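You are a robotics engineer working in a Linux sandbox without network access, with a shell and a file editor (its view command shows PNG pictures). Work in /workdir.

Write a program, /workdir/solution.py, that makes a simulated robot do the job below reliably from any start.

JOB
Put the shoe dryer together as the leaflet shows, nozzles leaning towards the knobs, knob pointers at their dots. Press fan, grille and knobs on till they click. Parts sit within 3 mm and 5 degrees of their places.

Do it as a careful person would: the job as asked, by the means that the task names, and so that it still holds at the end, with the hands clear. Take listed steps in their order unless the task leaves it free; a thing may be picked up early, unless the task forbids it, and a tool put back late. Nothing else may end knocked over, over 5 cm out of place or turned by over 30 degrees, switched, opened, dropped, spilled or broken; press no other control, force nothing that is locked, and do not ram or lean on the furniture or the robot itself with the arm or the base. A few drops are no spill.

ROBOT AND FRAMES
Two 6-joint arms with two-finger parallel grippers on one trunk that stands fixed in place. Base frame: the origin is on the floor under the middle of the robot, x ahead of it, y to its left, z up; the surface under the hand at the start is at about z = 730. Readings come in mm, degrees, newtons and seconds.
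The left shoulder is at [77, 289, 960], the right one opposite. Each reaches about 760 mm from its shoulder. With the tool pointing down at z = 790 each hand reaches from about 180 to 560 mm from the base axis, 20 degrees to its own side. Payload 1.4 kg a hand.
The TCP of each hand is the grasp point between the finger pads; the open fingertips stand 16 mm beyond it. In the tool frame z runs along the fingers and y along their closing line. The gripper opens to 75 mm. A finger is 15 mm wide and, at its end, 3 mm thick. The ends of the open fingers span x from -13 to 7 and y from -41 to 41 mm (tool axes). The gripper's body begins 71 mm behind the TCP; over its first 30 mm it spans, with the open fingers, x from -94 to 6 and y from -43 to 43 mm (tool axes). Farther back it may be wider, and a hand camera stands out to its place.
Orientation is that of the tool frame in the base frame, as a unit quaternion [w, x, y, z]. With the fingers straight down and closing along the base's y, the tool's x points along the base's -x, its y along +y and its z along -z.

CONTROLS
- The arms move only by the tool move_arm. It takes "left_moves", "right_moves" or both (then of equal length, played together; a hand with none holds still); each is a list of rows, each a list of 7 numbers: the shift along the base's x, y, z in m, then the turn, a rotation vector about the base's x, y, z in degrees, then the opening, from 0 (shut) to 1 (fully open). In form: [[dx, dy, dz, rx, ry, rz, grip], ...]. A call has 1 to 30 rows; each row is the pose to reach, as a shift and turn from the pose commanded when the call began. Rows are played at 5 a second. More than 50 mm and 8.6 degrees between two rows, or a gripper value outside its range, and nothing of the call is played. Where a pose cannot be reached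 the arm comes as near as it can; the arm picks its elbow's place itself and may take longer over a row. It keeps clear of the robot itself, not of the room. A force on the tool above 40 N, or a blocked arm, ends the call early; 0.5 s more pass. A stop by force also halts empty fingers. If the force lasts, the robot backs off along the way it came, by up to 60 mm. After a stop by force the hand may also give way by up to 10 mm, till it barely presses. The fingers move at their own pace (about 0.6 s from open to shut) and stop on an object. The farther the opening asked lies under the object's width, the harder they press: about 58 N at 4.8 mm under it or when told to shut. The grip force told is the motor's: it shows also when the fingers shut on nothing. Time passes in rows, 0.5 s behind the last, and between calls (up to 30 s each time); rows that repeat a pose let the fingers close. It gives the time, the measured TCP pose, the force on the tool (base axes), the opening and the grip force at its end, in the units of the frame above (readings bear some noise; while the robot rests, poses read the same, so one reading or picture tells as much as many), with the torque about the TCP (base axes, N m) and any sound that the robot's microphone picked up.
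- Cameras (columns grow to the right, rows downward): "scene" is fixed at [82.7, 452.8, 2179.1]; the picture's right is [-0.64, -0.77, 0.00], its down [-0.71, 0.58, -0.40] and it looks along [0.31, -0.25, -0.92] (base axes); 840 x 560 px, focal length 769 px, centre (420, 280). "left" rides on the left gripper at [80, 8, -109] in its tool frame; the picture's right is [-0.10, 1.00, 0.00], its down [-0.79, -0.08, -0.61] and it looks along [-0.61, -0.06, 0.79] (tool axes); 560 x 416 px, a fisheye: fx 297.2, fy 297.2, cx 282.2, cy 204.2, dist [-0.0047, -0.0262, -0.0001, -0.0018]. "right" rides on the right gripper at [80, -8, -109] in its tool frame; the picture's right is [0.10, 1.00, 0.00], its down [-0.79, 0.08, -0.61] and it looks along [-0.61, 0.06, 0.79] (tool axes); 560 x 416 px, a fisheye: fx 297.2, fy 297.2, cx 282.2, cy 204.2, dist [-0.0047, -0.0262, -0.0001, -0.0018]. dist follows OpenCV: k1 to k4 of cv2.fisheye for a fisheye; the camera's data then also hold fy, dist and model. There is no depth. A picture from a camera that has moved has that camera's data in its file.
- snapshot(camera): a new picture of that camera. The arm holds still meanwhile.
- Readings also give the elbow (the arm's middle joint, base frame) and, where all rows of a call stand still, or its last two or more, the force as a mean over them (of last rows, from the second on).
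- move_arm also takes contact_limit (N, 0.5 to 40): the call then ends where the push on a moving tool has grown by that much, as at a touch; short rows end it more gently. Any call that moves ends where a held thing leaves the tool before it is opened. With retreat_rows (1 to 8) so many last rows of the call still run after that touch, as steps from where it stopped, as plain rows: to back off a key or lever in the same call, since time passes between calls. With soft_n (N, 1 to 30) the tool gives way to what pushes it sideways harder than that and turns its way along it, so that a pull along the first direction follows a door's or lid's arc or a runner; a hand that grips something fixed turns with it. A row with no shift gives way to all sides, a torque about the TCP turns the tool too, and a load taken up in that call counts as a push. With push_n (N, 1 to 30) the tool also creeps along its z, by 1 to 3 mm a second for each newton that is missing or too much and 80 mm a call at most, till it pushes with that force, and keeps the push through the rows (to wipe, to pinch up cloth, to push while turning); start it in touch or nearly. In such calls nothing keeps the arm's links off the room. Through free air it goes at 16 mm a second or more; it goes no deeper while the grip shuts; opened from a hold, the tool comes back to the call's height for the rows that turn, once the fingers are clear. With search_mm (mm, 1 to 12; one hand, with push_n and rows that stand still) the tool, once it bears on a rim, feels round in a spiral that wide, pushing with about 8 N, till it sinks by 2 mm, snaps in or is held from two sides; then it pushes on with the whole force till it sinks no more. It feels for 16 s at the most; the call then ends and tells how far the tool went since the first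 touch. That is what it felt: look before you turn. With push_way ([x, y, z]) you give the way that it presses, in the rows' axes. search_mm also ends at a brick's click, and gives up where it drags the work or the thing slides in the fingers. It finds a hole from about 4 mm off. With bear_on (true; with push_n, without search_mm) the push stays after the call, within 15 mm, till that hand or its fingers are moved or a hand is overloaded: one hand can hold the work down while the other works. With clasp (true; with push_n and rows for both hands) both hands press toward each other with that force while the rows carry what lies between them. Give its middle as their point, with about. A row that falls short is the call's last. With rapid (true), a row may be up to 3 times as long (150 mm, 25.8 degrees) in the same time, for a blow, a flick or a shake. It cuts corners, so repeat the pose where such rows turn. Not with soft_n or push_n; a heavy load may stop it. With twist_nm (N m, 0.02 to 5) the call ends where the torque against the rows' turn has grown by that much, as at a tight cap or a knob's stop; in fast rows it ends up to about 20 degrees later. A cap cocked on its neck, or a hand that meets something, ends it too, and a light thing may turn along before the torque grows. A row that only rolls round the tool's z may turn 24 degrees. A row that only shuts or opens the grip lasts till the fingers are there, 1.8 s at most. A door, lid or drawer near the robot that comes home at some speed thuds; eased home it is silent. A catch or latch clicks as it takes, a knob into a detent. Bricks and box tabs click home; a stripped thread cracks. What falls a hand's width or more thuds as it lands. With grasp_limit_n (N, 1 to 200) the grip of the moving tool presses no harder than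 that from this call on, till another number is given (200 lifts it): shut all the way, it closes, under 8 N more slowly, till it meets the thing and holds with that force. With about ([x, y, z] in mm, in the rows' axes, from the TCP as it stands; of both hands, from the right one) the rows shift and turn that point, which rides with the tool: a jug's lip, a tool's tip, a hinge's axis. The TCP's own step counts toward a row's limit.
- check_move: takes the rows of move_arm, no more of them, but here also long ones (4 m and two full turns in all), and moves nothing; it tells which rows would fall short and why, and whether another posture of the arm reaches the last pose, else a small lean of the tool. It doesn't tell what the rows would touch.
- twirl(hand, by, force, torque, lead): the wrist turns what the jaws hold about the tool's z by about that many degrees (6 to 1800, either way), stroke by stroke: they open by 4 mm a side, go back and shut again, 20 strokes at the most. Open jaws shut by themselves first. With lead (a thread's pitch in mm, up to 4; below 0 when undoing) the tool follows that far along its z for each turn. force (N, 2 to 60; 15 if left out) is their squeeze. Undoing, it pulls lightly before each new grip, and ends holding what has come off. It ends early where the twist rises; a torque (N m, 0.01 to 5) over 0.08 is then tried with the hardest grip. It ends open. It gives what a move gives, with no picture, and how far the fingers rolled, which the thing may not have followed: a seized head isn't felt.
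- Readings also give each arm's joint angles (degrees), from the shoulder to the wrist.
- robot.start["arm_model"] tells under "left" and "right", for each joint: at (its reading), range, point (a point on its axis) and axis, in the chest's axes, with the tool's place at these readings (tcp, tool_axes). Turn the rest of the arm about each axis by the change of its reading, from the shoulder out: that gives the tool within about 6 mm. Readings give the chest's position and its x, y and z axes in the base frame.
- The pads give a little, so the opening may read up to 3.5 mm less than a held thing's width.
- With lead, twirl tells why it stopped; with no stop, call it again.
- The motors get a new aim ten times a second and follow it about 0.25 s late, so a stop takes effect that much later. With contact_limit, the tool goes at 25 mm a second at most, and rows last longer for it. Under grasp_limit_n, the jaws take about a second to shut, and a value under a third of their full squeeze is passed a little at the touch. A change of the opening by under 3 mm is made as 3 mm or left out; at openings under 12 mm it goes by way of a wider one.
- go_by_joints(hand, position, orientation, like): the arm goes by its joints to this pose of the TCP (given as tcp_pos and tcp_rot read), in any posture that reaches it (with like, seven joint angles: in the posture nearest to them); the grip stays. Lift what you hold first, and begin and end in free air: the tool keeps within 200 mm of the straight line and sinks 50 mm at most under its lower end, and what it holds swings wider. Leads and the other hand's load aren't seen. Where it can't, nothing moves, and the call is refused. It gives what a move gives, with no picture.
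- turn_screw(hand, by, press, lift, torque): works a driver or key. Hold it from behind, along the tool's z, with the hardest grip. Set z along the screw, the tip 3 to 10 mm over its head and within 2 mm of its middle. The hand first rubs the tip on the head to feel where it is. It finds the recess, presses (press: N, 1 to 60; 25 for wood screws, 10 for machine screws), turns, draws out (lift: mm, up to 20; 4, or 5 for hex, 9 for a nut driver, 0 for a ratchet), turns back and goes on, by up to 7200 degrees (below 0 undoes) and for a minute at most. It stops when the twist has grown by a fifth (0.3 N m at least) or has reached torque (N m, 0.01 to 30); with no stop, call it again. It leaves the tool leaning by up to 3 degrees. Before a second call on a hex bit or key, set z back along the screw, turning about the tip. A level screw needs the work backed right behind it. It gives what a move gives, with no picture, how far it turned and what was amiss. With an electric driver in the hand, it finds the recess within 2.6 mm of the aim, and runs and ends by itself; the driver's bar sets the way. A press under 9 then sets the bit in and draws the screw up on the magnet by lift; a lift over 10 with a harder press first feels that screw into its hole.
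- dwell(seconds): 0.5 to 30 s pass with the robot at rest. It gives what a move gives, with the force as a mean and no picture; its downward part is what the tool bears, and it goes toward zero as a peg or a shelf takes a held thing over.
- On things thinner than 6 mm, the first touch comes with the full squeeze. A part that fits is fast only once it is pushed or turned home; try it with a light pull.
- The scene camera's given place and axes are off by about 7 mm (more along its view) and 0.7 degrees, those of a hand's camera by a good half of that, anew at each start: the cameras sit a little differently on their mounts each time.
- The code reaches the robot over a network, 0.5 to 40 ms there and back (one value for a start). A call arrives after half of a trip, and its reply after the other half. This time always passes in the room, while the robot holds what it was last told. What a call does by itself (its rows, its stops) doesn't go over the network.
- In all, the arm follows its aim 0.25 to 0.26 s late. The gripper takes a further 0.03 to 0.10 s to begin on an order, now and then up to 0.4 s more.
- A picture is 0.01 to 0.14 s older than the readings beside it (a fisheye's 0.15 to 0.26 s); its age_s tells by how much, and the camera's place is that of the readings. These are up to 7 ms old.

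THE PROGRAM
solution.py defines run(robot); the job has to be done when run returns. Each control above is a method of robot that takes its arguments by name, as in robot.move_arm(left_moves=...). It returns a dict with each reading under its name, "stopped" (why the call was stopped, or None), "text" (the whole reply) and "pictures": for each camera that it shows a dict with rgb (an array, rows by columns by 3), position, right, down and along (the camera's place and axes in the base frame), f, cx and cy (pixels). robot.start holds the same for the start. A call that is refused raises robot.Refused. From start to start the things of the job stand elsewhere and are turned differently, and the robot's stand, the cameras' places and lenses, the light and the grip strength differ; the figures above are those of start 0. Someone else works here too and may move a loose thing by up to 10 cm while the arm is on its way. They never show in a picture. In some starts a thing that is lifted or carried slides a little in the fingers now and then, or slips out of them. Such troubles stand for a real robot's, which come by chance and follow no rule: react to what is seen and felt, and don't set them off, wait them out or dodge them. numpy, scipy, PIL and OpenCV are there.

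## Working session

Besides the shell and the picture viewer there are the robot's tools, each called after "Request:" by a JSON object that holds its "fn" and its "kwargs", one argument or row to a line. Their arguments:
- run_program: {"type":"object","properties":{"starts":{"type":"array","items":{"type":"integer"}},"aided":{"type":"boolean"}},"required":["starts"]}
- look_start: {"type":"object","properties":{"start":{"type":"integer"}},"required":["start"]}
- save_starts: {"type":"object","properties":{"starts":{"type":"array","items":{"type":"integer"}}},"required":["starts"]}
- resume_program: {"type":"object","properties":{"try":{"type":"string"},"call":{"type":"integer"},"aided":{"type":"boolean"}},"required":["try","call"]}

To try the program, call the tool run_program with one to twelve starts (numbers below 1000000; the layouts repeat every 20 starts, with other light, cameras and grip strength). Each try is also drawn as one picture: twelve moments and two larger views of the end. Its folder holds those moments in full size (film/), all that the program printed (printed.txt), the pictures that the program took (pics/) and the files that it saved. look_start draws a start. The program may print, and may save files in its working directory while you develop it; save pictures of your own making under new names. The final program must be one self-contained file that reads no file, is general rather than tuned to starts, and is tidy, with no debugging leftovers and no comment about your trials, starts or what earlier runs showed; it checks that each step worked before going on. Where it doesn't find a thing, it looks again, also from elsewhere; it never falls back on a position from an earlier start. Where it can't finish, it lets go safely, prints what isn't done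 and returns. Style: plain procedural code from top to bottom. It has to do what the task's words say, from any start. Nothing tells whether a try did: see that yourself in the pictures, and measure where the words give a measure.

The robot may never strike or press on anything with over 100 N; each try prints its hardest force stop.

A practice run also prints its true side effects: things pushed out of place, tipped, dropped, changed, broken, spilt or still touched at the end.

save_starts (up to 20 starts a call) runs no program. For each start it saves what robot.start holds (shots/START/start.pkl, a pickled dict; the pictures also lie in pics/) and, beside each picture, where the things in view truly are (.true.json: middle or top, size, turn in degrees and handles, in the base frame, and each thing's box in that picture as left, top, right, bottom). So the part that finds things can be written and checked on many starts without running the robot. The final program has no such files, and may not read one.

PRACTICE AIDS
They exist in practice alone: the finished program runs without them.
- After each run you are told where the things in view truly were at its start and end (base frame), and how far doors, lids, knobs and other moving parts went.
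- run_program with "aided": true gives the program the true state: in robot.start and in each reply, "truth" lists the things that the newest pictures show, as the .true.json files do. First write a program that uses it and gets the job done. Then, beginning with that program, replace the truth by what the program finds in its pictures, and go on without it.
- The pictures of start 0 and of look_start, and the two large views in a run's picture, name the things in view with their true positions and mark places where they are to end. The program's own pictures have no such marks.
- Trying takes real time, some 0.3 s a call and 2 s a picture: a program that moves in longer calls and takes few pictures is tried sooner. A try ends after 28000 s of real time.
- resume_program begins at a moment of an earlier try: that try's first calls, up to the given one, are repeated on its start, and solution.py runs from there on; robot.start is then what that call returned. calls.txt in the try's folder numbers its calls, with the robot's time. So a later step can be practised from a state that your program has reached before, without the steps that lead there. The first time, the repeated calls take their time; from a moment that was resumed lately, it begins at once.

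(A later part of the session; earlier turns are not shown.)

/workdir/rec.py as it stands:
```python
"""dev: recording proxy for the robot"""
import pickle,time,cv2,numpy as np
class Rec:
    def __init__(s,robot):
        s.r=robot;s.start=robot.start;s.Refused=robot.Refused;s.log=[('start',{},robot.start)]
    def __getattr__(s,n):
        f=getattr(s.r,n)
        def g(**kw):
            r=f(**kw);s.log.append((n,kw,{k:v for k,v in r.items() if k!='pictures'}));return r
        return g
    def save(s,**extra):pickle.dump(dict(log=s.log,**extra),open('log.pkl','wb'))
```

View /workdir/tmp/v.png

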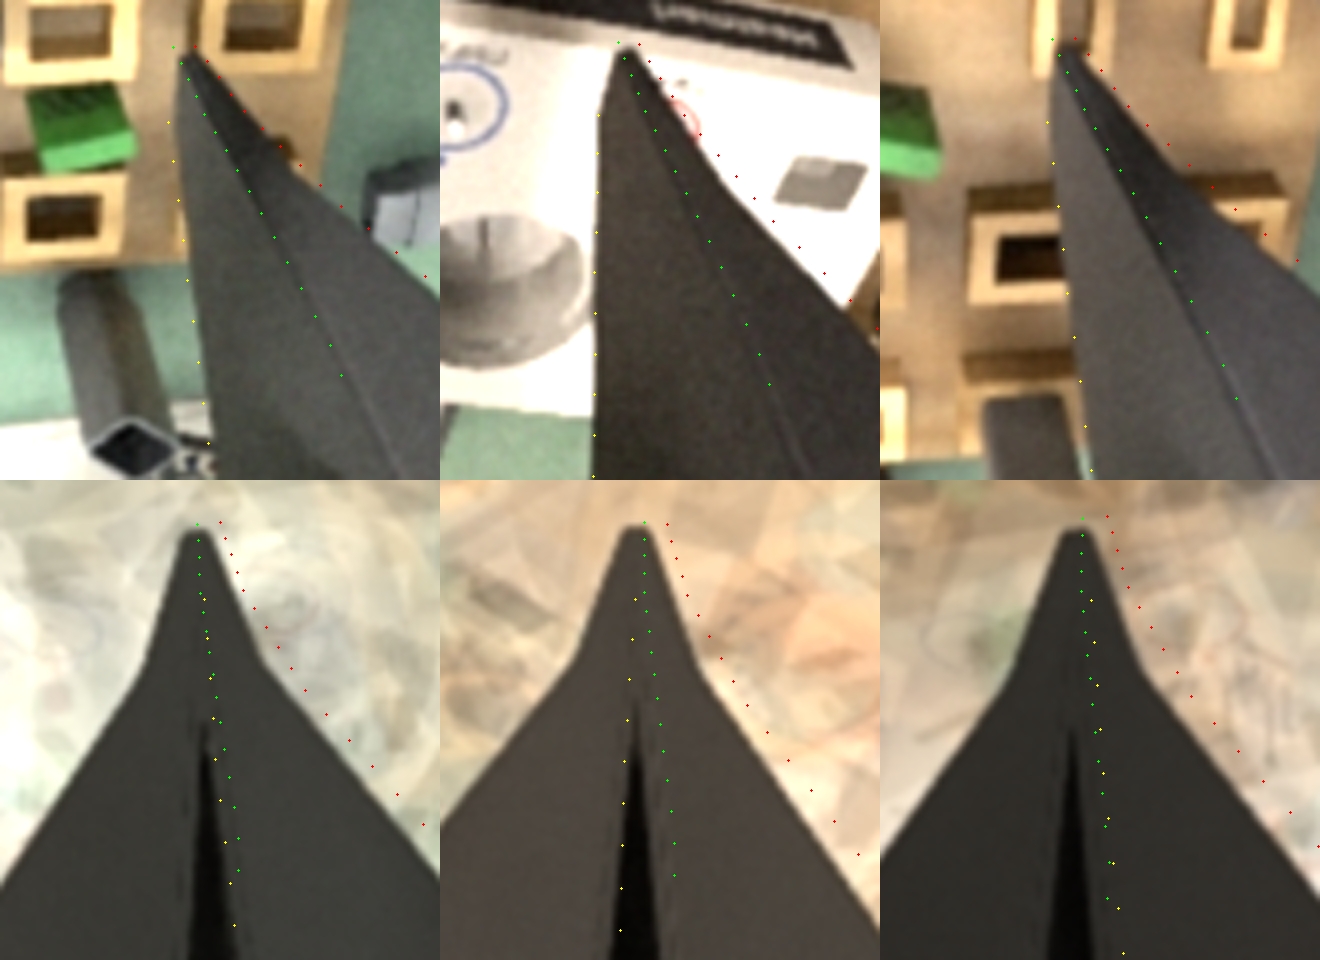

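```bash
cd /workdir; ls; wc -l src/*.py; cat dev.py; cat full_run.py
```

```text
__pycache__
ba.py
ba1.py
ba2.py
cal6.py
dev.py
dyn1.py
exp_peck.py
exp_search.py
full_run.py
geo1.py
kin1.py
kin2.py
kin3.py
lib0.py
mont.py
pics
rec.py
runs
shape1.py
shape2.py
shape3.py
shots
sil.py
solution.py
src
start0
survey_run.py
t1.py
t10.py
t11.py
t12.py
t13.py
t14.py
t15.py
t16.py
t17.py
t18.py
t19.py
t2.py
t20.py
t21.py
t22.py
t23.py
t24.py
t25.py
t26.py
t27.py
t28.py
t29.py
t3.py
t30.py
t31.py
t32.py
t4.py
t5.py
t6.py
t7.py
t8.py
t9.py
tmp
tv.py
    99 src/m01_geometry.py
    91 src/m02_camera.py
   110 src/m03_kit.py
   226 src/m04_arm.py
   120 src/m05_shapes.py
   210 src/m06_travel.py
   379 src/m07_seeing.py
   291 src/m08_planning.py
   187 src/m09_finding.py
   194 src/m10_handling.py
   131 src/m11_job.py
  2038 total
"""load src modules into one namespace for offline work"""
import glob,sys,pickle,time,json
import numpy as np
np.set_printoptions(precision=2,suppress=True,linewidth=170)
for _f in sorted(glob.glob('/workdir/src/m*.py')):
    exec(compile(open(_f).read(),_f,'exec'))
def mont(ims,cols,out,scale=1,labels=None):
    ims=[cv2.resize(i,None,fx=scale,fy=scale,interpolation=cv2.INTER_CUBIC if scale>1 else cv2.INTER_AREA) if scale!=1 else i.copy() for i in ims]
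    H=max(i.shape[0] for i in ims);W=max(i.shape[1] for i in ims)
    rows=(len(ims)+cols-1)//cols;M=np.zeros((rows*H,cols*W,3),np.uint8)
    for k,i in enumerate(ims):
        y,x=k//cols*H,k%cols*W;M[y:y+i.shape[0],x:x+i.shape[1]]=i
        if labels is not None: cv2.putText(M,str(labels[k]),(x+4,y+14),0,0.45,(0,255,255),1)
    cv2.imwrite(out,M)
def bgr(v):return np.ascontiguousarray(np.clip(v['rgb'],0,255).astype(np.uint8)[...,::-1])
SURVEYS={int(f.split('start')[1].split('/')[0]):f for f in sorted(glob.glob('/workdir/runs/008_*/log.pkl')+glob.glob('/workdir/runs/010_*/log.pkl')+glob.glob('/workdir/runs/*/survey.pkl'))}
def load(s):
    d=pickle.load(open(SURVEYS[s],'rb'))
    for v in d['views']:v['rgb']=v['rgb'].astype(np.float32);v['open']=v['open'].astype(np.float32)
    for a in d['arms']:
        set_calibration(a,a['calibration']);a['drift']=np.eye(4);a['aim']=a['joints']
        a['sightings']=[q if len(q)==3 else (solve_joints(a['side'],links(a['side'],q[0])[-1]@q[1]),q[2],q[3]) for q in a['sightings']]
    o=np.mean([inv(a['stand'])[:3,3] for a in d['arms']],0);d['origin']=np.array([round((o[0]-399)/50)*50+399,round((o[1]+59)/50)*50-59,799.])
    T={}
    for f in glob.glob(f'/workdir/shots/{s%20}/pics/*.true.json'):
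        for t in json.load(open(f))['things']:T[tuple(t['centre'])]=dict(t,c=np.array(t['centre'])-d['origin'])
    d['truth']=list(T.values());return d
HC=np.array([[90,120,140],[255,255,255],[190,170,190],[30,30,30],[200,200,0],[0,200,0],[0,255,255],[0,130,255],[0,0,230],[255,60,0]],np.uint8)
def hueim(v):return HC[v['hues']]*(v['open'][...,None]>0)
def prep(d):
    for v in d['views']:v['arm']=0 if any(np.allclose(v['joints'],q[0],atol=1) for q in d['arms'][0]['sightings']) else 1 if any(np.allclose(v['joints'],q[0],atol=1) for q in d['arms'][1]['sightings']) else int(np.argmin([norm(gap(tool_pose(a,v['joints'])@a['mount'],v['pose'])) for a in d['arms']]))
    for k,a in enumerate(d['arms']):
        c=np.median(np.vstack([board_colours(v) for v in d['views'] if v['arm']==k]),0);a['tint']=c/c[1]
    for v in d['views']:label_hues(v,d['arms'][v['arm']]['tint'],[])
    d['leaflet']=find_leaflet(d['views'],np.random.default_rng(0))
    for v in d['views']:label_hues(v,d['arms'][v['arm']]['tint'],d['leaflet'])
    return d
TN={'fan grille':'grille','charcoal cartridge':'cartridge','dryer nozzle':'nozzle'}
def bbox_centre(kind,pose):
    P=SHAPES[kind]['edges'][:,:3];return carry(pose,(P.min(0)+P.max(0))/2)
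def tilt_of(pose):return np.degrees(np.arccos(np.clip(pose[2,2],-1,1)))
def tile(v,kind,pose,size=130,screens=[]):
    sh=SHAPES[kind];P=edge_evidence(v,sh,pose,2,screens);uv=project(v,P[0]);al=project(v,carry(pose,sh['inside']))
    c=(al.max(0)+al.min(0))/2;w=int(min((al.max(0)-al.min(0)).max(),300)*.65)+5
    t=cv2.resize(cv2.getRectSubPix(bgr(v),(2*w,2*w),(float(np.clip(c[0],0,559)),float(np.clip(c[1],0,415)))),(size,size),interpolation=cv2.INTER_CUBIC)
    for u,ok in zip((uv-np.clip(c,0,[559,415]))*size/(2*w)+size/2-.5,P[3]):cv2.circle(t,(int(round(u[0])),int(round(u[1]))),0,(255,0,255) if ok else (0,255,255),-1)
    return t
def tile2(v,kind,pose,size=260,screens=[],reach=2):
    sh=SHAPES[kind];P=edge_evidence(v,sh,pose,reach,screens);uv=project(v,P[0]);al=project(v,carry(pose,sh['inside']))
    c=np.clip((al.max(0)+al.min(0))/2,0,[559,415]);w=int(min((al.max(0)-al.min(0)).max(),300)*.65)+5
    t=cv2.resize(cv2.getRectSubPix(bgr(v),(2*w,2*w),(float(c[0]),float(c[1]))),(size,size),interpolation=cv2.INTER_CUBIC)
    if len(uv):
        n=unit((project(v,P[0]+0.05*unit(P[2]))-uv))
        for u,u2,ok in zip((uv-c)*size/(2*w)+size/2-.5,(uv+n*P[1][:,None]-c)*size/(2*w)+size/2-.5,P[3]):
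            if ok:cv2.line(t,tuple(np.round(u).astype(int)),tuple(np.round(u2).astype(int)),(255,0,255),1)
            cv2.circle(t,tuple(np.round(u).astype(int)),0,(0,0,255) if ok else (0,255,255),-1)
    return t
def world_after_survey(robot,s):
    d=prep(load(s));F,leaf=pickle.load(open(f'/workdir/tmp/found{s}.pkl','rb'))
    w={'robot':robot,'arms':d['arms'],'parts':[],'unseen':[],'leaflet':leaf,'heard':[],'random':np.random.default_rng(0),'t0':time.time()}
    for k in SHAPES:w['parts']+=[dict(f) for f in F if f['kind']==k][:COUNTS.get(k,1)]
    if robot is not None:note_readings(w,robot.start)
    for a in w['arms']:a['aim']=a['joints']
    return w,d
LOG=[];TILES=[]
def fmt(x):
    if isinstance(x,(list,tuple,np.ndarray)) and len(x) and not isinstance(x[0],str):return '['+' '.join('%.1f'%v for v in np.ravel(x))+']'
    return '%.2f'%x if isinstance(x,(float,np.floating)) else str(x)
def note(tag,view,kind,pose,*rest):
    line=f"{tag} {fmt(kind)} "+' '.join(fmt(r) for r in rest)
    if view is not None:
        line+=f' #{len(TILES)}';TILES.append((tag,kind,pose,{k:(v.round().astype(np.uint8) if k in('rgb','open') else v) for k,v in view.items() if k not in('light','pale','arm')}))
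    with open('notes.txt','a') as f:f.write(line+'\n')
def save_tiles():pickle.dump(TILES,open('tiles.pkl','wb'))
def full_view(v):return dict(v,rgb=v['rgb'].astype(np.float32),open=v['open'].astype(np.float32))
def truth_of(robot,origin,name,near):
    robot.snapshot(camera='scene')
import sys,traceback
sys.path.insert(0,'/workdir')
import dev
from dev import *
from rec import Rec
def run(robot):
    r=Rec(robot);made=[]
    orig=dev.new_world
    def nw(rb):
        w=orig(rb);w['t0']=time.time();made.append(w);return w
    dev.new_world=nw
    try:dev.run(r)
    except Exception:print(traceback.format_exc()[-700:])
    finally:
        save_tiles();w=made[0];print(len(r.log),'calls',round(time.time()-w['t0']),'s')
        pickle.dump({k:v for k,v in w.items() if k!='robot'},open('world.pkl','wb'))
```

```bash
cd /workdir; cat src/m01_geometry.py src/m02_camera.py src/m03_kit.py src/m04_arm.py
```

```text
"""Put the shoe dryer together with two arms and their hand cameras.

Lengths are in mm, angles in degrees, poses are 4 x 4 matrices. All work is done in the kit frame:
its origin is the middle of the top of the dryer's base, x points away from the knobs, z up.
"""
import re

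import cv2
import numpy as np
from scipy.ndimage import gaussian_filter, uniform_filter1d
from scipy.optimize import least_squares, linear_sum_assignment
from scipy.spatial.transform import Rotation

inv = np.linalg.inv
norm = np.linalg.norm
X, Y, Z = 0, 1, 2
UP = np.array([0, 0, 1.0])


# ---------------------------------------------------------------- geometry

def rot(axis, degrees):
    angle = np.radians(degrees)
    i, j = (axis + 1) % 3, (axis + 2) % 3
    pose = np.zeros(np.shape(angle) + (4, 4)) + np.eye(4)
    pose[..., i, i] = pose[..., j, j] = np.cos(angle)
    pose[..., j, i], pose[..., i, j] = np.sin(angle), -np.sin(angle)
    return pose


def shift(x=0.0, y=0.0, z=0.0):
    pose = np.zeros(np.broadcast(x, y, z).shape + (4, 4)) + np.eye(4)
    pose[..., X, 3], pose[..., Y, 3], pose[..., Z, 3] = x, y, z
    return pose


def frame(axes, origin):
    pose = np.eye(4)
    pose[:3, :3], pose[:3, 3] = axes, origin
    return pose


def unit(vectors):
    return vectors / (norm(vectors, axis=-1, keepdims=True) + 1e-12)


def carry(pose, points):
    """Points given in a frame, expressed in the frame's parent."""
    return np.asarray(points) @ np.swapaxes(pose[..., :3, :3], -1, -2) + (
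        pose[:3, 3] if pose.ndim == 2 else pose[..., None, :3, 3])


def nudge(pose, step):
    """The pose shifted by step[:3] and turned about its own origin by step[3:], in the parent's axes."""
    turn = cv2.Rodrigues(np.radians(np.asarray(step[3:], float)))[0]
    return frame(turn @ pose[:3, :3], pose[:3, 3] + step[:3])


def gap(start, end):
    """The step that nudges start into end; either may be a stack of poses."""
    turn = Rotation.from_matrix(end[..., :3, :3] @ np.swapaxes(start[..., :3, :3], -1, -2))
    return np.concatenate([end[..., :3, 3] - start[..., :3, 3], np.degrees(turn.as_rotvec())], -1)


def angle_between(a, b):
    return np.degrees(np.arccos(np.clip(np.sum(unit(a) * unit(b), -1), -1, 1)))


def solid(x, y, half_x, half_y, bottom, top, corner=0.0):
    """An upright prism with rounded corners: (pose of its middle, half sizes, corner radius)."""
    return shift(x, y, (bottom + top) / 2), np.array([half_x, half_y, (top - bottom) / 2]), corner


def moved(pose, solids):
    return [(pose @ middle, half, corner) for middle, half, corner in solids]


def distance_to(body, points):
    """Signed distance of points from one solid."""
    middle, half, corner = body
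    beyond = np.abs((points - middle[:3, 3]) @ middle[:3, :3]) - half + [corner, corner, 0]
    x, y, z = beyond[..., X], beyond[..., Y], beyond[..., Z]
    flat = np.hypot(np.maximum(x, 0), np.maximum(y, 0)) + np.minimum(np.maximum(x, y), 0) - corner
    return np.hypot(np.maximum(flat, 0), np.maximum(z, 0)) + np.minimum(np.maximum(flat, z), 0)


def hidden(eye, points, solids, grow=0.0):
    """Which points lie behind one of the solids, seen from the eye."""
    if not solids or not len(points):
        return np.zeros(len(points), bool)
    into = inv(np.array([body[0] for body in solids]))
    half = np.array([body[1] - [0.2 * body[2], 0.2 * body[2], 0] for body in solids])[:, None] + grow
    start = carry(into, [eye])
    way = carry(into, points) - start + 1e-9
    low, high = (-half - start) / way, (half - start) / way
    enter, leave = np.minimum(low, high).max(-1), np.maximum(low, high).min(-1)
    return ((enter < leave) & (enter < 1) & (leave > 0)).any(0)


# ---------------------------------------------------------------- cameras

FINGER_Z = np.array([16, 0, -20, -40, -53.5, -68])
FINGER_FRONT = np.array([5.9, 6.3, 7.2, 7.4, 8.2, 5.0])
FINGER_BACK = np.array([-5.7, -19.6, -37.3, -56.4, -93, -88])
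FINGER_INNER = np.array([0.1, 0.1, 1.3, 2.6, 2.0, 2.0])
FINGER_OUTER = np.array([3, 5, 10.3, 19, 23.8, 24])


def project(view, points):
    """Pixels of kit-frame points in a fisheye picture."""
    local = (points - view['pose'][:3, 3]) @ view['pose'][:3, :3]
    off_axis = np.hypot(local[..., X], local[..., Y]) + 1e-9
    angle = np.arctan2(off_axis, local[..., Z])
    k, square = view['dist'], np.minimum(angle, 1.3) ** 2
    scale = angle * (1 + square * (k[0] + square * (k[1] + square * (k[2] + square * k[3])))) / off_axis
    return view['centre'] + view['focal'] * local[..., :2] * scale[..., None]


def sample(image, pixels):
    """Interpolated values of an image at pixels of any shape."""
    flat = pixels.reshape(-1, 2).astype(np.float32)
    width = min(max(len(flat), 1), 4096)
    grid = np.resize(flat, (-(-max(len(flat), 1) // width), width, 2))
    values = cv2.remap(image, grid, None, cv2.INTER_LINEAR)
    return values.reshape((-1,) + image.shape[2:])[:len(flat)].reshape(pixels.shape[:-1] + image.shape[2:])


def fill_hull(image, pixels, value=1):
    hull = cv2.convexHull(np.round(np.clip(pixels, -2000, 2000) * 8).astype(np.int32))
    cv2.fillConvexPoly(image, hull, value, shift=3)


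def open_area(view, tool, width):
    """An image that is 1 where the picture shows the room, and 0 on the gripper and at the lens's rim."""
    height, columns = view['rgb'].shape[:2]
    covered = np.zeros((height, columns), np.uint8)
    for side in (1, -1):
        corners = np.array([[[x[k], side * (width / 2 + y[k]), FINGER_Z[k]] for x in (FINGER_FRONT, FINGER_BACK)
                             for y in (FINGER_INNER, FINGER_OUTER)] for k in range(len(FINGER_Z))])
        for k in range(len(corners) - 1):
            fill_hull(covered, project(view, carry(tool, corners[k:k + 2].reshape(-1, 3))))
    plate = [[x, y, z] for x in (-94, -40, 8) for y in (-50, -25, 0, 25, 50) for z in (-53, -84)]
    fill_hull(covered, project(view, carry(tool, plate)))
    covered[int(0.84 * height):] = 1
    covered = cv2.dilate(covered, np.ones((9, 9), np.uint8))
    rows, cols = np.indices(covered.shape)
    covered[np.hypot(cols - view['centre'][0], rows - view['centre'][1]) > 0.98 * view['focal'][0]] = 1
    covered[:3], covered[:, :3], covered[:, -3:] = 1, 1, 1
    return (1 - covered).astype(np.float32)


def edge_geometry(view, points, tangents):
    """Pixels of edge points, the edge's normals in the picture, and the pixel shift along them per mm."""
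    pixels = project(view, points)
    slopes = (project(view, points[:, None] + 0.1 * np.eye(3)) - pixels[:, None]) / 0.1
    along = unit(np.einsum('ni,nij->nj', tangents, slopes))
    normals = np.stack([-along[:, 1], along[:, 0]], 1)
    return pixels, normals, np.einsum('nij,nj->ni', slopes, normals)


def best_peak(strength, offsets, preference):
    """Sub-pixel place and height of the preferred local maximum in each row of strength."""
    before, middle, after = strength[:, :-2], strength[:, 1:-1], strength[:, 2:]
    merit = middle * preference[..., 1:-1] * ((middle >= before) & (middle > after))
    pick = np.arange(len(merit)), merit.argmax(1)
    bend = np.minimum(before[pick] - 2 * middle[pick] + after[pick], -1e-6)
    fine = np.clip((before[pick] - after[pick]) / (2 * bend), -1, 1) * (offsets[1] - offsets[0])
    return offsets[1:-1][pick[1]] + fine, merit[pick]


def motion_rows(points, slopes, pivot):
    """How each edge point's pixel offset changes with a nudge about the pivot."""
    return np.hstack([slopes, np.radians(np.cross(points - pivot, slopes))])


def robust_step(rows, offsets, scale, prior, prior_step):
    """The nudge that best explains the offsets, pulled towards prior_step; also its information matrix."""
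    step = np.zeros(6)
    for _ in range(4):
        weights = 1 / (1 + ((offsets - rows @ step) / scale) ** 2) / scale ** 2
        information = (rows.T * weights) @ rows / 6
        step = np.linalg.solve(information + prior, (rows.T * weights) @ offsets / 6 + prior @ prior_step)
    return step, information


def spread(mm, degrees):
    """Information matrix of a pose known to so many mm and degrees."""
    return np.diag(1 / np.concatenate([np.broadcast_to(mm, 3), np.broadcast_to(degrees, 3)]) ** 2)


# ---------------------------------------------------------------- the base and its board

TABLE, BOARD = -69.0, -58.0
BASE_HALF = (85, 140)
WELL_X, WELL_RADIUS = 21, 38.7
SOCKETS = [(x, y) for x in (49, -49) for y in (98, -98)]
SLOTS = [(17, 58), (17, -58)]
SHAFTS = {'heat knob': (-57, 32), 'timer knob': (-57, -32)}
HOLDERS = [(x, y) for x in (-6, 79) for y in (195, 270, 345)] + [(x, y) for x in (-6, 89) for y in (-215, -340)]
HOLDER_TOP, HOLDER_OUTER, HOLDER_INNER = -38, (21.3, 25.3), (11.65, 15.66)
CRADLES = [(-106, 280.5), (-106, 345.7)]
CRADLE_TOP, CRADLE_OUTER, CRADLE_INNER = -46, (26.2, 14.5), (18.8, 6.6)
BOARD_MIDDLE, BOARD_HALF = (-35, 0), (160, 390)


def rectangle_edge(middle, half, z, count, brighter_outside):
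    """Rows of (point, tangent) along a rectangle; the picture gets brighter to the tangent's right."""
    rows = []
    for way in np.array([[1, 0], [0, 1], [-1, 0], [0, -1]]):
        along = np.array([-way[1], way[0]])
        for t in (np.arange(count) + 0.5) / count * 2 - 1:
            x, y = middle + way * half + along * t * (np.array(half) - 3.5)
            rows.append([x, y, z, *(along if brighter_outside else -along), 0])
    return rows


def circle_edge(middle, radius, count, brighter_outside):
    sense = 1 if brighter_outside else -1
    return [[middle[0] + radius * np.cos(t), middle[1] + radius * np.sin(t), 0, -sense * np.sin(t), sense * np.cos(t), 0]
            for t in np.arange(count) * 2 * np.pi / count]


def kit_edges():
    rows = circle_edge((WELL_X, 0), WELL_RADIUS, 32, True) + rectangle_edge(BOARD_MIDDLE, BOARD_HALF, BOARD - 1, 24, False)
    for socket in SOCKETS:
        rows += rectangle_edge(socket, (11.15, 15.15), 0, 4, True)
    for slot in SLOTS:
        rows += rectangle_edge(slot, (18.2, 6.2), 0, 4, True)
    for x, y in SHAFTS.values():
        rows += circle_edge((x, y), 14.35, 16, False) + circle_edge((x, y), 16.5, 16, True)
        rows += circle_edge((x + 21, y), 2.3, 4, True)
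    for places, top, outer, inner in ((HOLDERS, HOLDER_TOP, HOLDER_OUTER, HOLDER_INNER),
                                      (CRADLES, CRADLE_TOP, CRADLE_OUTER, CRADLE_INNER)):
        for place in places:
            rows += rectangle_edge(place, outer, top, 3, False) + rectangle_edge(place, inner, top, 3, True)
    return np.array(rows)


KIT_EDGES = kit_edges()
BASE = solid(0, 0, *BASE_HALF, BOARD, 0, 20)
GROUND = [solid(0, 0, 2000, 2000, TABLE - 300, TABLE), solid(*BOARD_MIDDLE, *BOARD_HALF, TABLE, BOARD)]
FIXTURES = ([BASE] + [solid(*at, *HOLDER_OUTER, BOARD, HOLDER_TOP) for at in HOLDERS]
            + [solid(*at, *CRADLE_OUTER, BOARD, CRADLE_TOP) for at in CRADLES])
HOLES = ([solid(*at, 11, 15, -30, 9) for at in SOCKETS] + [solid(*at, 18, 6, -30, 9) for at in SLOTS]
         + [solid(WELL_X, 0, WELL_RADIUS, WELL_RADIUS, -45, 9, WELL_RADIUS)])
WELL_WALLS = [body for turn in range(0, 360, 45)
              for body in moved(shift(WELL_X) @ rot(Z, turn), [solid(WELL_RADIUS + 20, 0, 20, 30, BOARD, 0)])]


def around(solids, point):
    """The solids as they matter for a part at this point: in the well, its walls stand for the base."""
    if np.hypot(point[X] - WELL_X, point[Y]) > 20:
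        return solids
    return [body for body in solids if body is not BASE] + WELL_WALLS


def find_base(view):
    """Camera pose from matching the pattern of the base's top in the picture, and the match's quality."""
    cell, size = 2.0, 170
    x, y = (np.indices((2 * size + 1, 2 * size + 1)) - size) * cell
    pixels = project(view, np.stack([x, y, 0 * x], -1))
    seen = sample(view['open'], pixels) > 0.99
    top = sample(view['rgb'].min(2), pixels)
    top = np.where(seen, top, np.percentile(top[seen], 75)).astype(np.float32)
    x, y = (np.indices((105, 161)) - np.array([52, 80])[:, None, None]) * cell
    best = -1, view['pose']
    for yaw in range(-12, 13, 3):
        for scale in (0.88, 0.94, 1, 1.06, 1.12):
            points = carry(rot(Z, -yaw), np.stack([x, y, 0 * x - 1], -1)) / scale
            pattern = (distance_to(BASE, points) < 0) & np.all([distance_to(hole, points) > 0 for hole in HOLES], 0)
            _, score, _, (column, row) = cv2.minMaxLoc(
                cv2.matchTemplate(top, pattern.astype(np.float32), cv2.TM_CCOEFF_NORMED))
            if score > best[0]:
                pose = rot(Z, -yaw) @ shift(-(row + 52 - size) * cell, -(column + 80 - size) * cell) @ view['pose']
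                pose[:3, 3] /= scale
                best = score, pose
    return best[1], best[0]


def fit_camera(view, reaches, screens):
    """Move the view's pose until the kit's edges fall on the picture's; gives information and edges matched."""
    start, prior = view['pose'], spread(15, 4)
    edges = KIT_EDGES[~hidden(start[:3, 3], KIT_EDGES[:, :3], screens, 2)]
    edges = edges[(edges[:, Z] == 0) | ~hidden(start[:3, 3], edges[:, :3], [BASE], 2)]
    for reach in reaches:
        pixels, normals, slopes = edge_geometry(view, edges[:, :3], edges[:, 3:])
        offsets = np.arange(-reach - 1.25, reach + 1.3, 0.5)
        colours = sample(view['rgb'], pixels[:, None] + offsets[:, None] * normals[:, None])
        profile = np.where(edges[:, Z, None] == 0, colours.min(2), colours[..., 0])
        offsets = (offsets[3:] + offsets[:-3]) / 2
        found, strength = best_peak(profile[:, 3:] - profile[:, :-3], offsets, np.exp(-0.5 * (offsets / reach) ** 2))
        in_view = sample(view['open'], pixels) > 0.99
        use = in_view & (strength > 7)
        rows = -motion_rows(edges[use, :3], slopes[use], view['pose'][:3, 3])
        step, information = robust_step(rows, found[use], reach / 4, prior, gap(view['pose'], start))
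        view['pose'] = nudge(view['pose'], step)
    matched = int(np.sum(np.abs(found[use] - rows @ step) < 0.5))
    return information, matched, matched / max(in_view.sum(), 1)


# ---------------------------------------------------------------- the arms

SIDES = {'left': 1, 'right': -1}
JOINT_LOW = np.array([-148, -88, 34, -88, -88, -118.0])
JOINT_HIGH = np.array([148, 118, 175, 88, 88, 118.0])
COLUMN = (60, 300, 960)
SHOULDER, UPPER_ARM, FOREARM, ELBOW_BEND, WRIST = 20, 264, 252.24, 13.76, 74
TCP = np.array([44, 0, 166.3])
FULL_OPENING = 75
DOWN = rot(Y, 180)
CALIBRATION_SPREAD = np.array([200, 200, 10, 0.5, 0.5, 3] + [3.0] * 6 + [3.0] * 3 + [0.35] * 3)
MODEL_ERROR = inv(spread(0.6, 0.13))
STIFFNESS = np.radians([80, 80, 80, 10, 10, 10])
SLACK = np.array([0.2, 0.45, 0.5, 0.4, 0.2, 0.3])


def links(side, joints):
    """Poses of the elbow, the wrist's two joints and the TCP in the robot's frame."""
    a = np.moveaxis(np.asarray(joints, float), -1, 0)
    elbow = (shift(COLUMN[X], side * COLUMN[Y], COLUMN[Z]) @ rot(Z, a[0]) @ shift(x=SHOULDER)
             @ rot(Y, a[1]) @ shift(z=UPPER_ARM))
    wrist = elbow @ rot(Y, a[2] - ELBOW_BEND) @ shift(z=FOREARM)
    hand = wrist @ rot(Y, a[3] + ELBOW_BEND) @ shift(z=WRIST)
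    return elbow, wrist, hand, hand @ rot(X, a[4]) @ rot(Z, a[5]) @ shift(*TCP)


def tool_pose(arm, joints):
    """Where the tool truly is in the kit frame when the joints read so."""
    return arm['root'] @ links(arm['side'], joints + arm['offsets'])[-1]


def solve_joints(side, poses):
    """Joint angles for tool poses in the robot's frame; NaN where the arm is too short."""
    hand = poses[..., :3, 3] - poses[..., :3, :3] @ TCP - np.multiply(COLUMN, [1, side, 1])
    yaw = np.degrees(np.arctan2(hand[..., Y], hand[..., X]))
    local = rot(Z, -yaw) @ poses
    pitch = np.arctan2(local[..., X, Z], local[..., Z, Z]) % (2 * np.pi)
    swing = -np.degrees(np.arcsin(np.clip(local[..., Y, Z], -1, 1)))
    roll = np.degrees(np.arctan2(local[..., Y, X], local[..., Y, Y]))
    out = np.hypot(hand[..., X], hand[..., Y]) - SHOULDER - WRIST * np.sin(pitch)
    up = hand[..., Z] - WRIST * np.cos(pitch)
    cosine = (out ** 2 + up ** 2 - UPPER_ARM ** 2 - FOREARM ** 2) / (2 * UPPER_ARM * FOREARM)
    bend = np.arccos(np.where(np.abs(cosine) < 1, cosine, np.nan))
    lift = np.degrees(np.arctan2(out, up) - np.arctan2(FOREARM * np.sin(bend), UPPER_ARM + FOREARM * np.cos(bend)))
    elbow = np.degrees(bend) + ELBOW_BEND
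    return np.stack([yaw, lift, elbow, np.degrees(pitch) - lift - elbow, swing, roll], -1)


def joints_for(arm, poses):
    """The joint readings that put the tool at these kit-frame poses."""
    return solve_joints(arm['side'], inv(arm['root']) @ poses) - arm['offsets']


def joint_room(arm, poses):
    """Degrees left to the nearest limit, for the joints as read and as they truly stand; -99 out of reach."""
    both = np.stack([joints_for(arm, poses), solve_joints(arm['side'], inv(arm['stand']) @ poses)])
    return np.nan_to_num(np.minimum(both - JOINT_LOW, JOINT_HIGH - both).min((0, -1)), nan=-99)


def note_readings(world, reply):
    """Keep the readings; the joint angles are worked out from the tool's pose, which is read more finely."""
    for arm in world['arms']:
        hand, side = arm['name'], arm['side']
        q = reply[hand + '_joint angles']
        w, x, y, z = reply[hand + '_tcp_rot']
        coarse = np.array([-side * q[0], q[1], q[3], q[4], -side * (q[5] - 90), -side * q[6]])
        fine = solve_joints(side, frame(Rotation.from_quat([x, y, z, w]).as_matrix(), reply[hand + '_tcp_pos']))
        arm['joints'] = fine if np.abs(fine - coarse).max() < 2 else coarse
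        arm['width'] = reply[hand + '_gripper_width']
        arm['force'] = np.array(reply.get(hand + '_mean force', reply[hand + '_ft_force']))
    return reply


def tool_now(arm):
    """The tool's pose, put right by what the arm's last picture showed."""
    return arm['drift'] @ tool_pose(arm, arm['joints'])


def joints_near(arm, poses):
    """As joints_for, for poses close to where the arm's last picture was taken."""
    return joints_for(arm, inv(arm['drift']) @ poses)


def camera_pose(picture):
    axes = np.transpose([picture['right'], picture['down'], picture['along']])
    return frame(Rotation.from_matrix(axes).as_matrix(), picture['position'])


def set_calibration(arm, values):
    arm['calibration'] = values
    arm['root'] = inv(nudge(arm['kit guess'], values[:6]))
    arm['offsets'] = values[6:12]
    arm['mount'] = nudge(arm['given mount'], values[12:])
    usual = np.array([-15 * arm['side'], 40, 80, 55, 0, 0])
    read = arm['root'] @ links(arm['side'], usual)[-1]
    arm['stand'] = shift(*gap(read, tool_pose(arm, usual))[:3]) @ arm['root']


def new_world(robot):
    world = {'robot': robot, 'arms': [{'name': hand, 'side': side} for hand, side in SIDES.items()], 'parts': [],
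             'unseen': [], 'leaflet': [], 'heard': [], 'random': np.random.default_rng(0)}
    note_readings(world, robot.start)
    for arm in world['arms']:
        arm['given mount'] = inv(links(arm['side'], arm['joints'])[-1]) @ camera_pose(robot.start['pictures'][arm['name']])
        arm['aim'] = arm['joints']
        arm['kit guess'] = shift(470, 0, 730 - TABLE)
        arm['opening'], arm['sightings'], arm['held'], arm['drift'] = FULL_OPENING, [], None, np.eye(4)
        set_calibration(arm, np.zeros(18))
    return world


def calibrate(arm):
    """Fit the arm's place, joint offsets and camera mount to the camera poses found from the kit's edges."""
    joints, seen, weights = (np.array(column) for column in zip(*arm['sightings'][-60:]))

    def misfit(values):
        set_calibration(arm, values)
        errors = np.einsum('nij,nj->ni', weights, gap(tool_pose(arm, joints) @ arm['mount'], seen))
        errors /= (1 + np.sum(errors ** 2, 1, keepdims=True) / 25) ** 0.25
        return np.concatenate([errors.ravel(), values / CALIBRATION_SPREAD])

    set_calibration(arm, least_squares(misfit, arm['calibration'], x_scale=CALIBRATION_SPREAD, max_nfev=20).x)


def play(world, arm, joint_path, go_on=False):
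    """Send the arm through these joint readings, one row each. True if nothing stopped it.

    The rows count from where the arm stands, which cancels its sag; with go_on, from where it was last sent.
    """
    if not np.isfinite(joint_path).all():
        return False
    poses = links(arm['side'], np.vstack([arm['aim'] if go_on else arm['joints'], joint_path]))[-1]
    rows = [[*(step[:3] / 1000), *step[3:], arm['opening'] / FULL_OPENING] for step in gap(poses[0], poses[1:])]
    try:
        reply = note_readings(world, world['robot'].move_arm(**{arm['name'] + '_moves': np.round(rows, 6).tolist()}))
    except world['robot'].Refused as refusal:
        print('A move was refused:', refusal)
        return False
    note('STOP', None, arm['name'], None, reply['stopped'], tool_now(arm)[:3, 3], arm['force'], [l for l in reply['text'].split('\n') if 'reach' in l][:1]) if reply['stopped'] or 'out of reach' in reply['text'] else 0  # DBG
    arm['aim'] = arm['joints'] if reply['stopped'] else joint_path[-1]
    world['heard'] += re.findall('heard: (.*)', reply['text'])
    return not reply['stopped'] and 'out of reach' not in reply['text']


def follow(world, arm, waypoints, pace=1.0):
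    """Go through joint waypoints, easing in and out. True if nothing stopped the arm."""
    corners = np.vstack([arm['joints'], waypoints])
    fine = np.vstack([corners[:1]] + [np.linspace(a, b, 41)[1:] for a, b in zip(corners, corners[1:])])
    poses = links(arm['side'], fine)[-1]
    steps = gap(poses[:-1], poses[1:])
    effort = np.max([norm(steps[:, :3], axis=1) / 42, norm(steps[:, 3:], axis=1) / 7.5,
                     np.abs(np.diff(fine, axis=0)).max(1) / 9], 0)
    covered = np.concatenate([[0], np.cumsum(effort + 1e-9)]) / pace
    count = int(covered[-1] + 2)
    speeds = np.minimum(np.minimum(np.arange(count) + 1.0, np.arange(count, 0, -1.0) - 0.3), 2)
    marks = np.cumsum(speeds) / speeds.sum() * covered[-1]
    path = np.transpose([np.interp(marks, covered, fine[:, k]) for k in range(6)])
    path = np.vstack([path, path[-1], path[-1]])
    return all(play(world, arm, path[first:first + 30], first > 0) for first in range(0, len(path), 30))


def settle(world, arm, pose, way=UP, within=0.5):
    """Bring the tool to rest at the pose from the side of way, so that each joint's friction acts alike each time."""
    goal = joints_near(arm, pose)
    back = joints_near(arm, shift(*(6 * way)) @ pose) - goal
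    back = np.copysign(np.maximum(np.abs(back), 2.5 * SLACK), back)
    for _ in range(4):
        if not play(world, arm, goal + np.outer([1, 1, 0.5, 0.15, 0], back)):
            return False
        error = gap(tool_now(arm), pose)
        if norm(np.cross(error[:3], way)) < within and abs(error[:3] @ way) < 2 * within and norm(error[3:]) < within:
            break
    arm['aim'] = arm['joints'] - SLACK * np.sign(back)
    return True


def straight(world, arm, pose, step=10.0):
    """Move the tool along a straight line, so many mm a row. True if nothing stopped it."""
    start = tool_now(arm)
    way = gap(start, pose)
    count = min(int(max(norm(way[:3]) / step, norm(way[3:]) / 3)) + 1, 29)
    shares = np.append(np.arange(1, count + 1) / count, 1)
    return play(world, arm, joints_near(arm, np.array([nudge(start, way * share) for share in shares])))


def leaning(arm, joints, force, point):
    """How far past these joint readings the arm is to be sent to put a force (N) on a kit-frame point."""
    tool = tool_pose(arm, joints)
    speeds = carry(tool_pose(arm, joints + 0.01 * np.eye(6)) @ inv(tool), [point])[:, 0] - point
    return speeds @ force / 1000 / np.radians(0.01) / STIFFNESS


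def set_opening(world, arm, opening):
    arm['opening'] = float(np.clip(opening, 0, FULL_OPENING))
    return play(world, arm, [arm['aim']] * 2, True)


def take_view(world, arm):
    """A picture from the arm's camera, posed by the arm's calibration."""
    picture = world['robot'].snapshot(camera=arm['name'])['pictures'][arm['name']]
    joints = solve_joints(arm['side'], camera_pose(picture) @ inv(arm['given mount']))
    joints = joints if np.abs(joints - arm['joints']).max() < 2 else arm['joints']
    tool = tool_pose(arm, joints)
    view = {'rgb': cv2.GaussianBlur(picture['rgb'].astype(np.float32), (0, 0), 0.6), 'pose': tool @ arm['mount'],
            'focal': np.array([picture['f'], picture['fy']]), 'centre': np.array([picture['cx'], picture['cy']]),
            'dist': picture['dist'], 'joints': joints}
    view['open'] = open_area(view, tool, arm['width'])
    return view


def anchor(arm, view, reaches, screens):
    """Fit the view to the kit's edges and, if they match, learn from it. True if they did."""
    expected = view['pose']
    information, matched, share = fit_camera(view, reaches, screens)
    if matched < 40 or share < 0.4:
        view['pose'] = expected
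        return False
    weights = np.linalg.cholesky(inv(inv(information + spread(15, 4)) + MODEL_ERROR)).T
    arm['sightings'].append((view['joints'], view['pose'], weights))
    calibrate(arm)
    expected = tool_pose(arm, view['joints']) @ arm['mount']
    step = np.linalg.solve(information + inv(MODEL_ERROR), information @ gap(expected, view['pose']))
    view['pose'] = nudge(expected, step)
    return True
```

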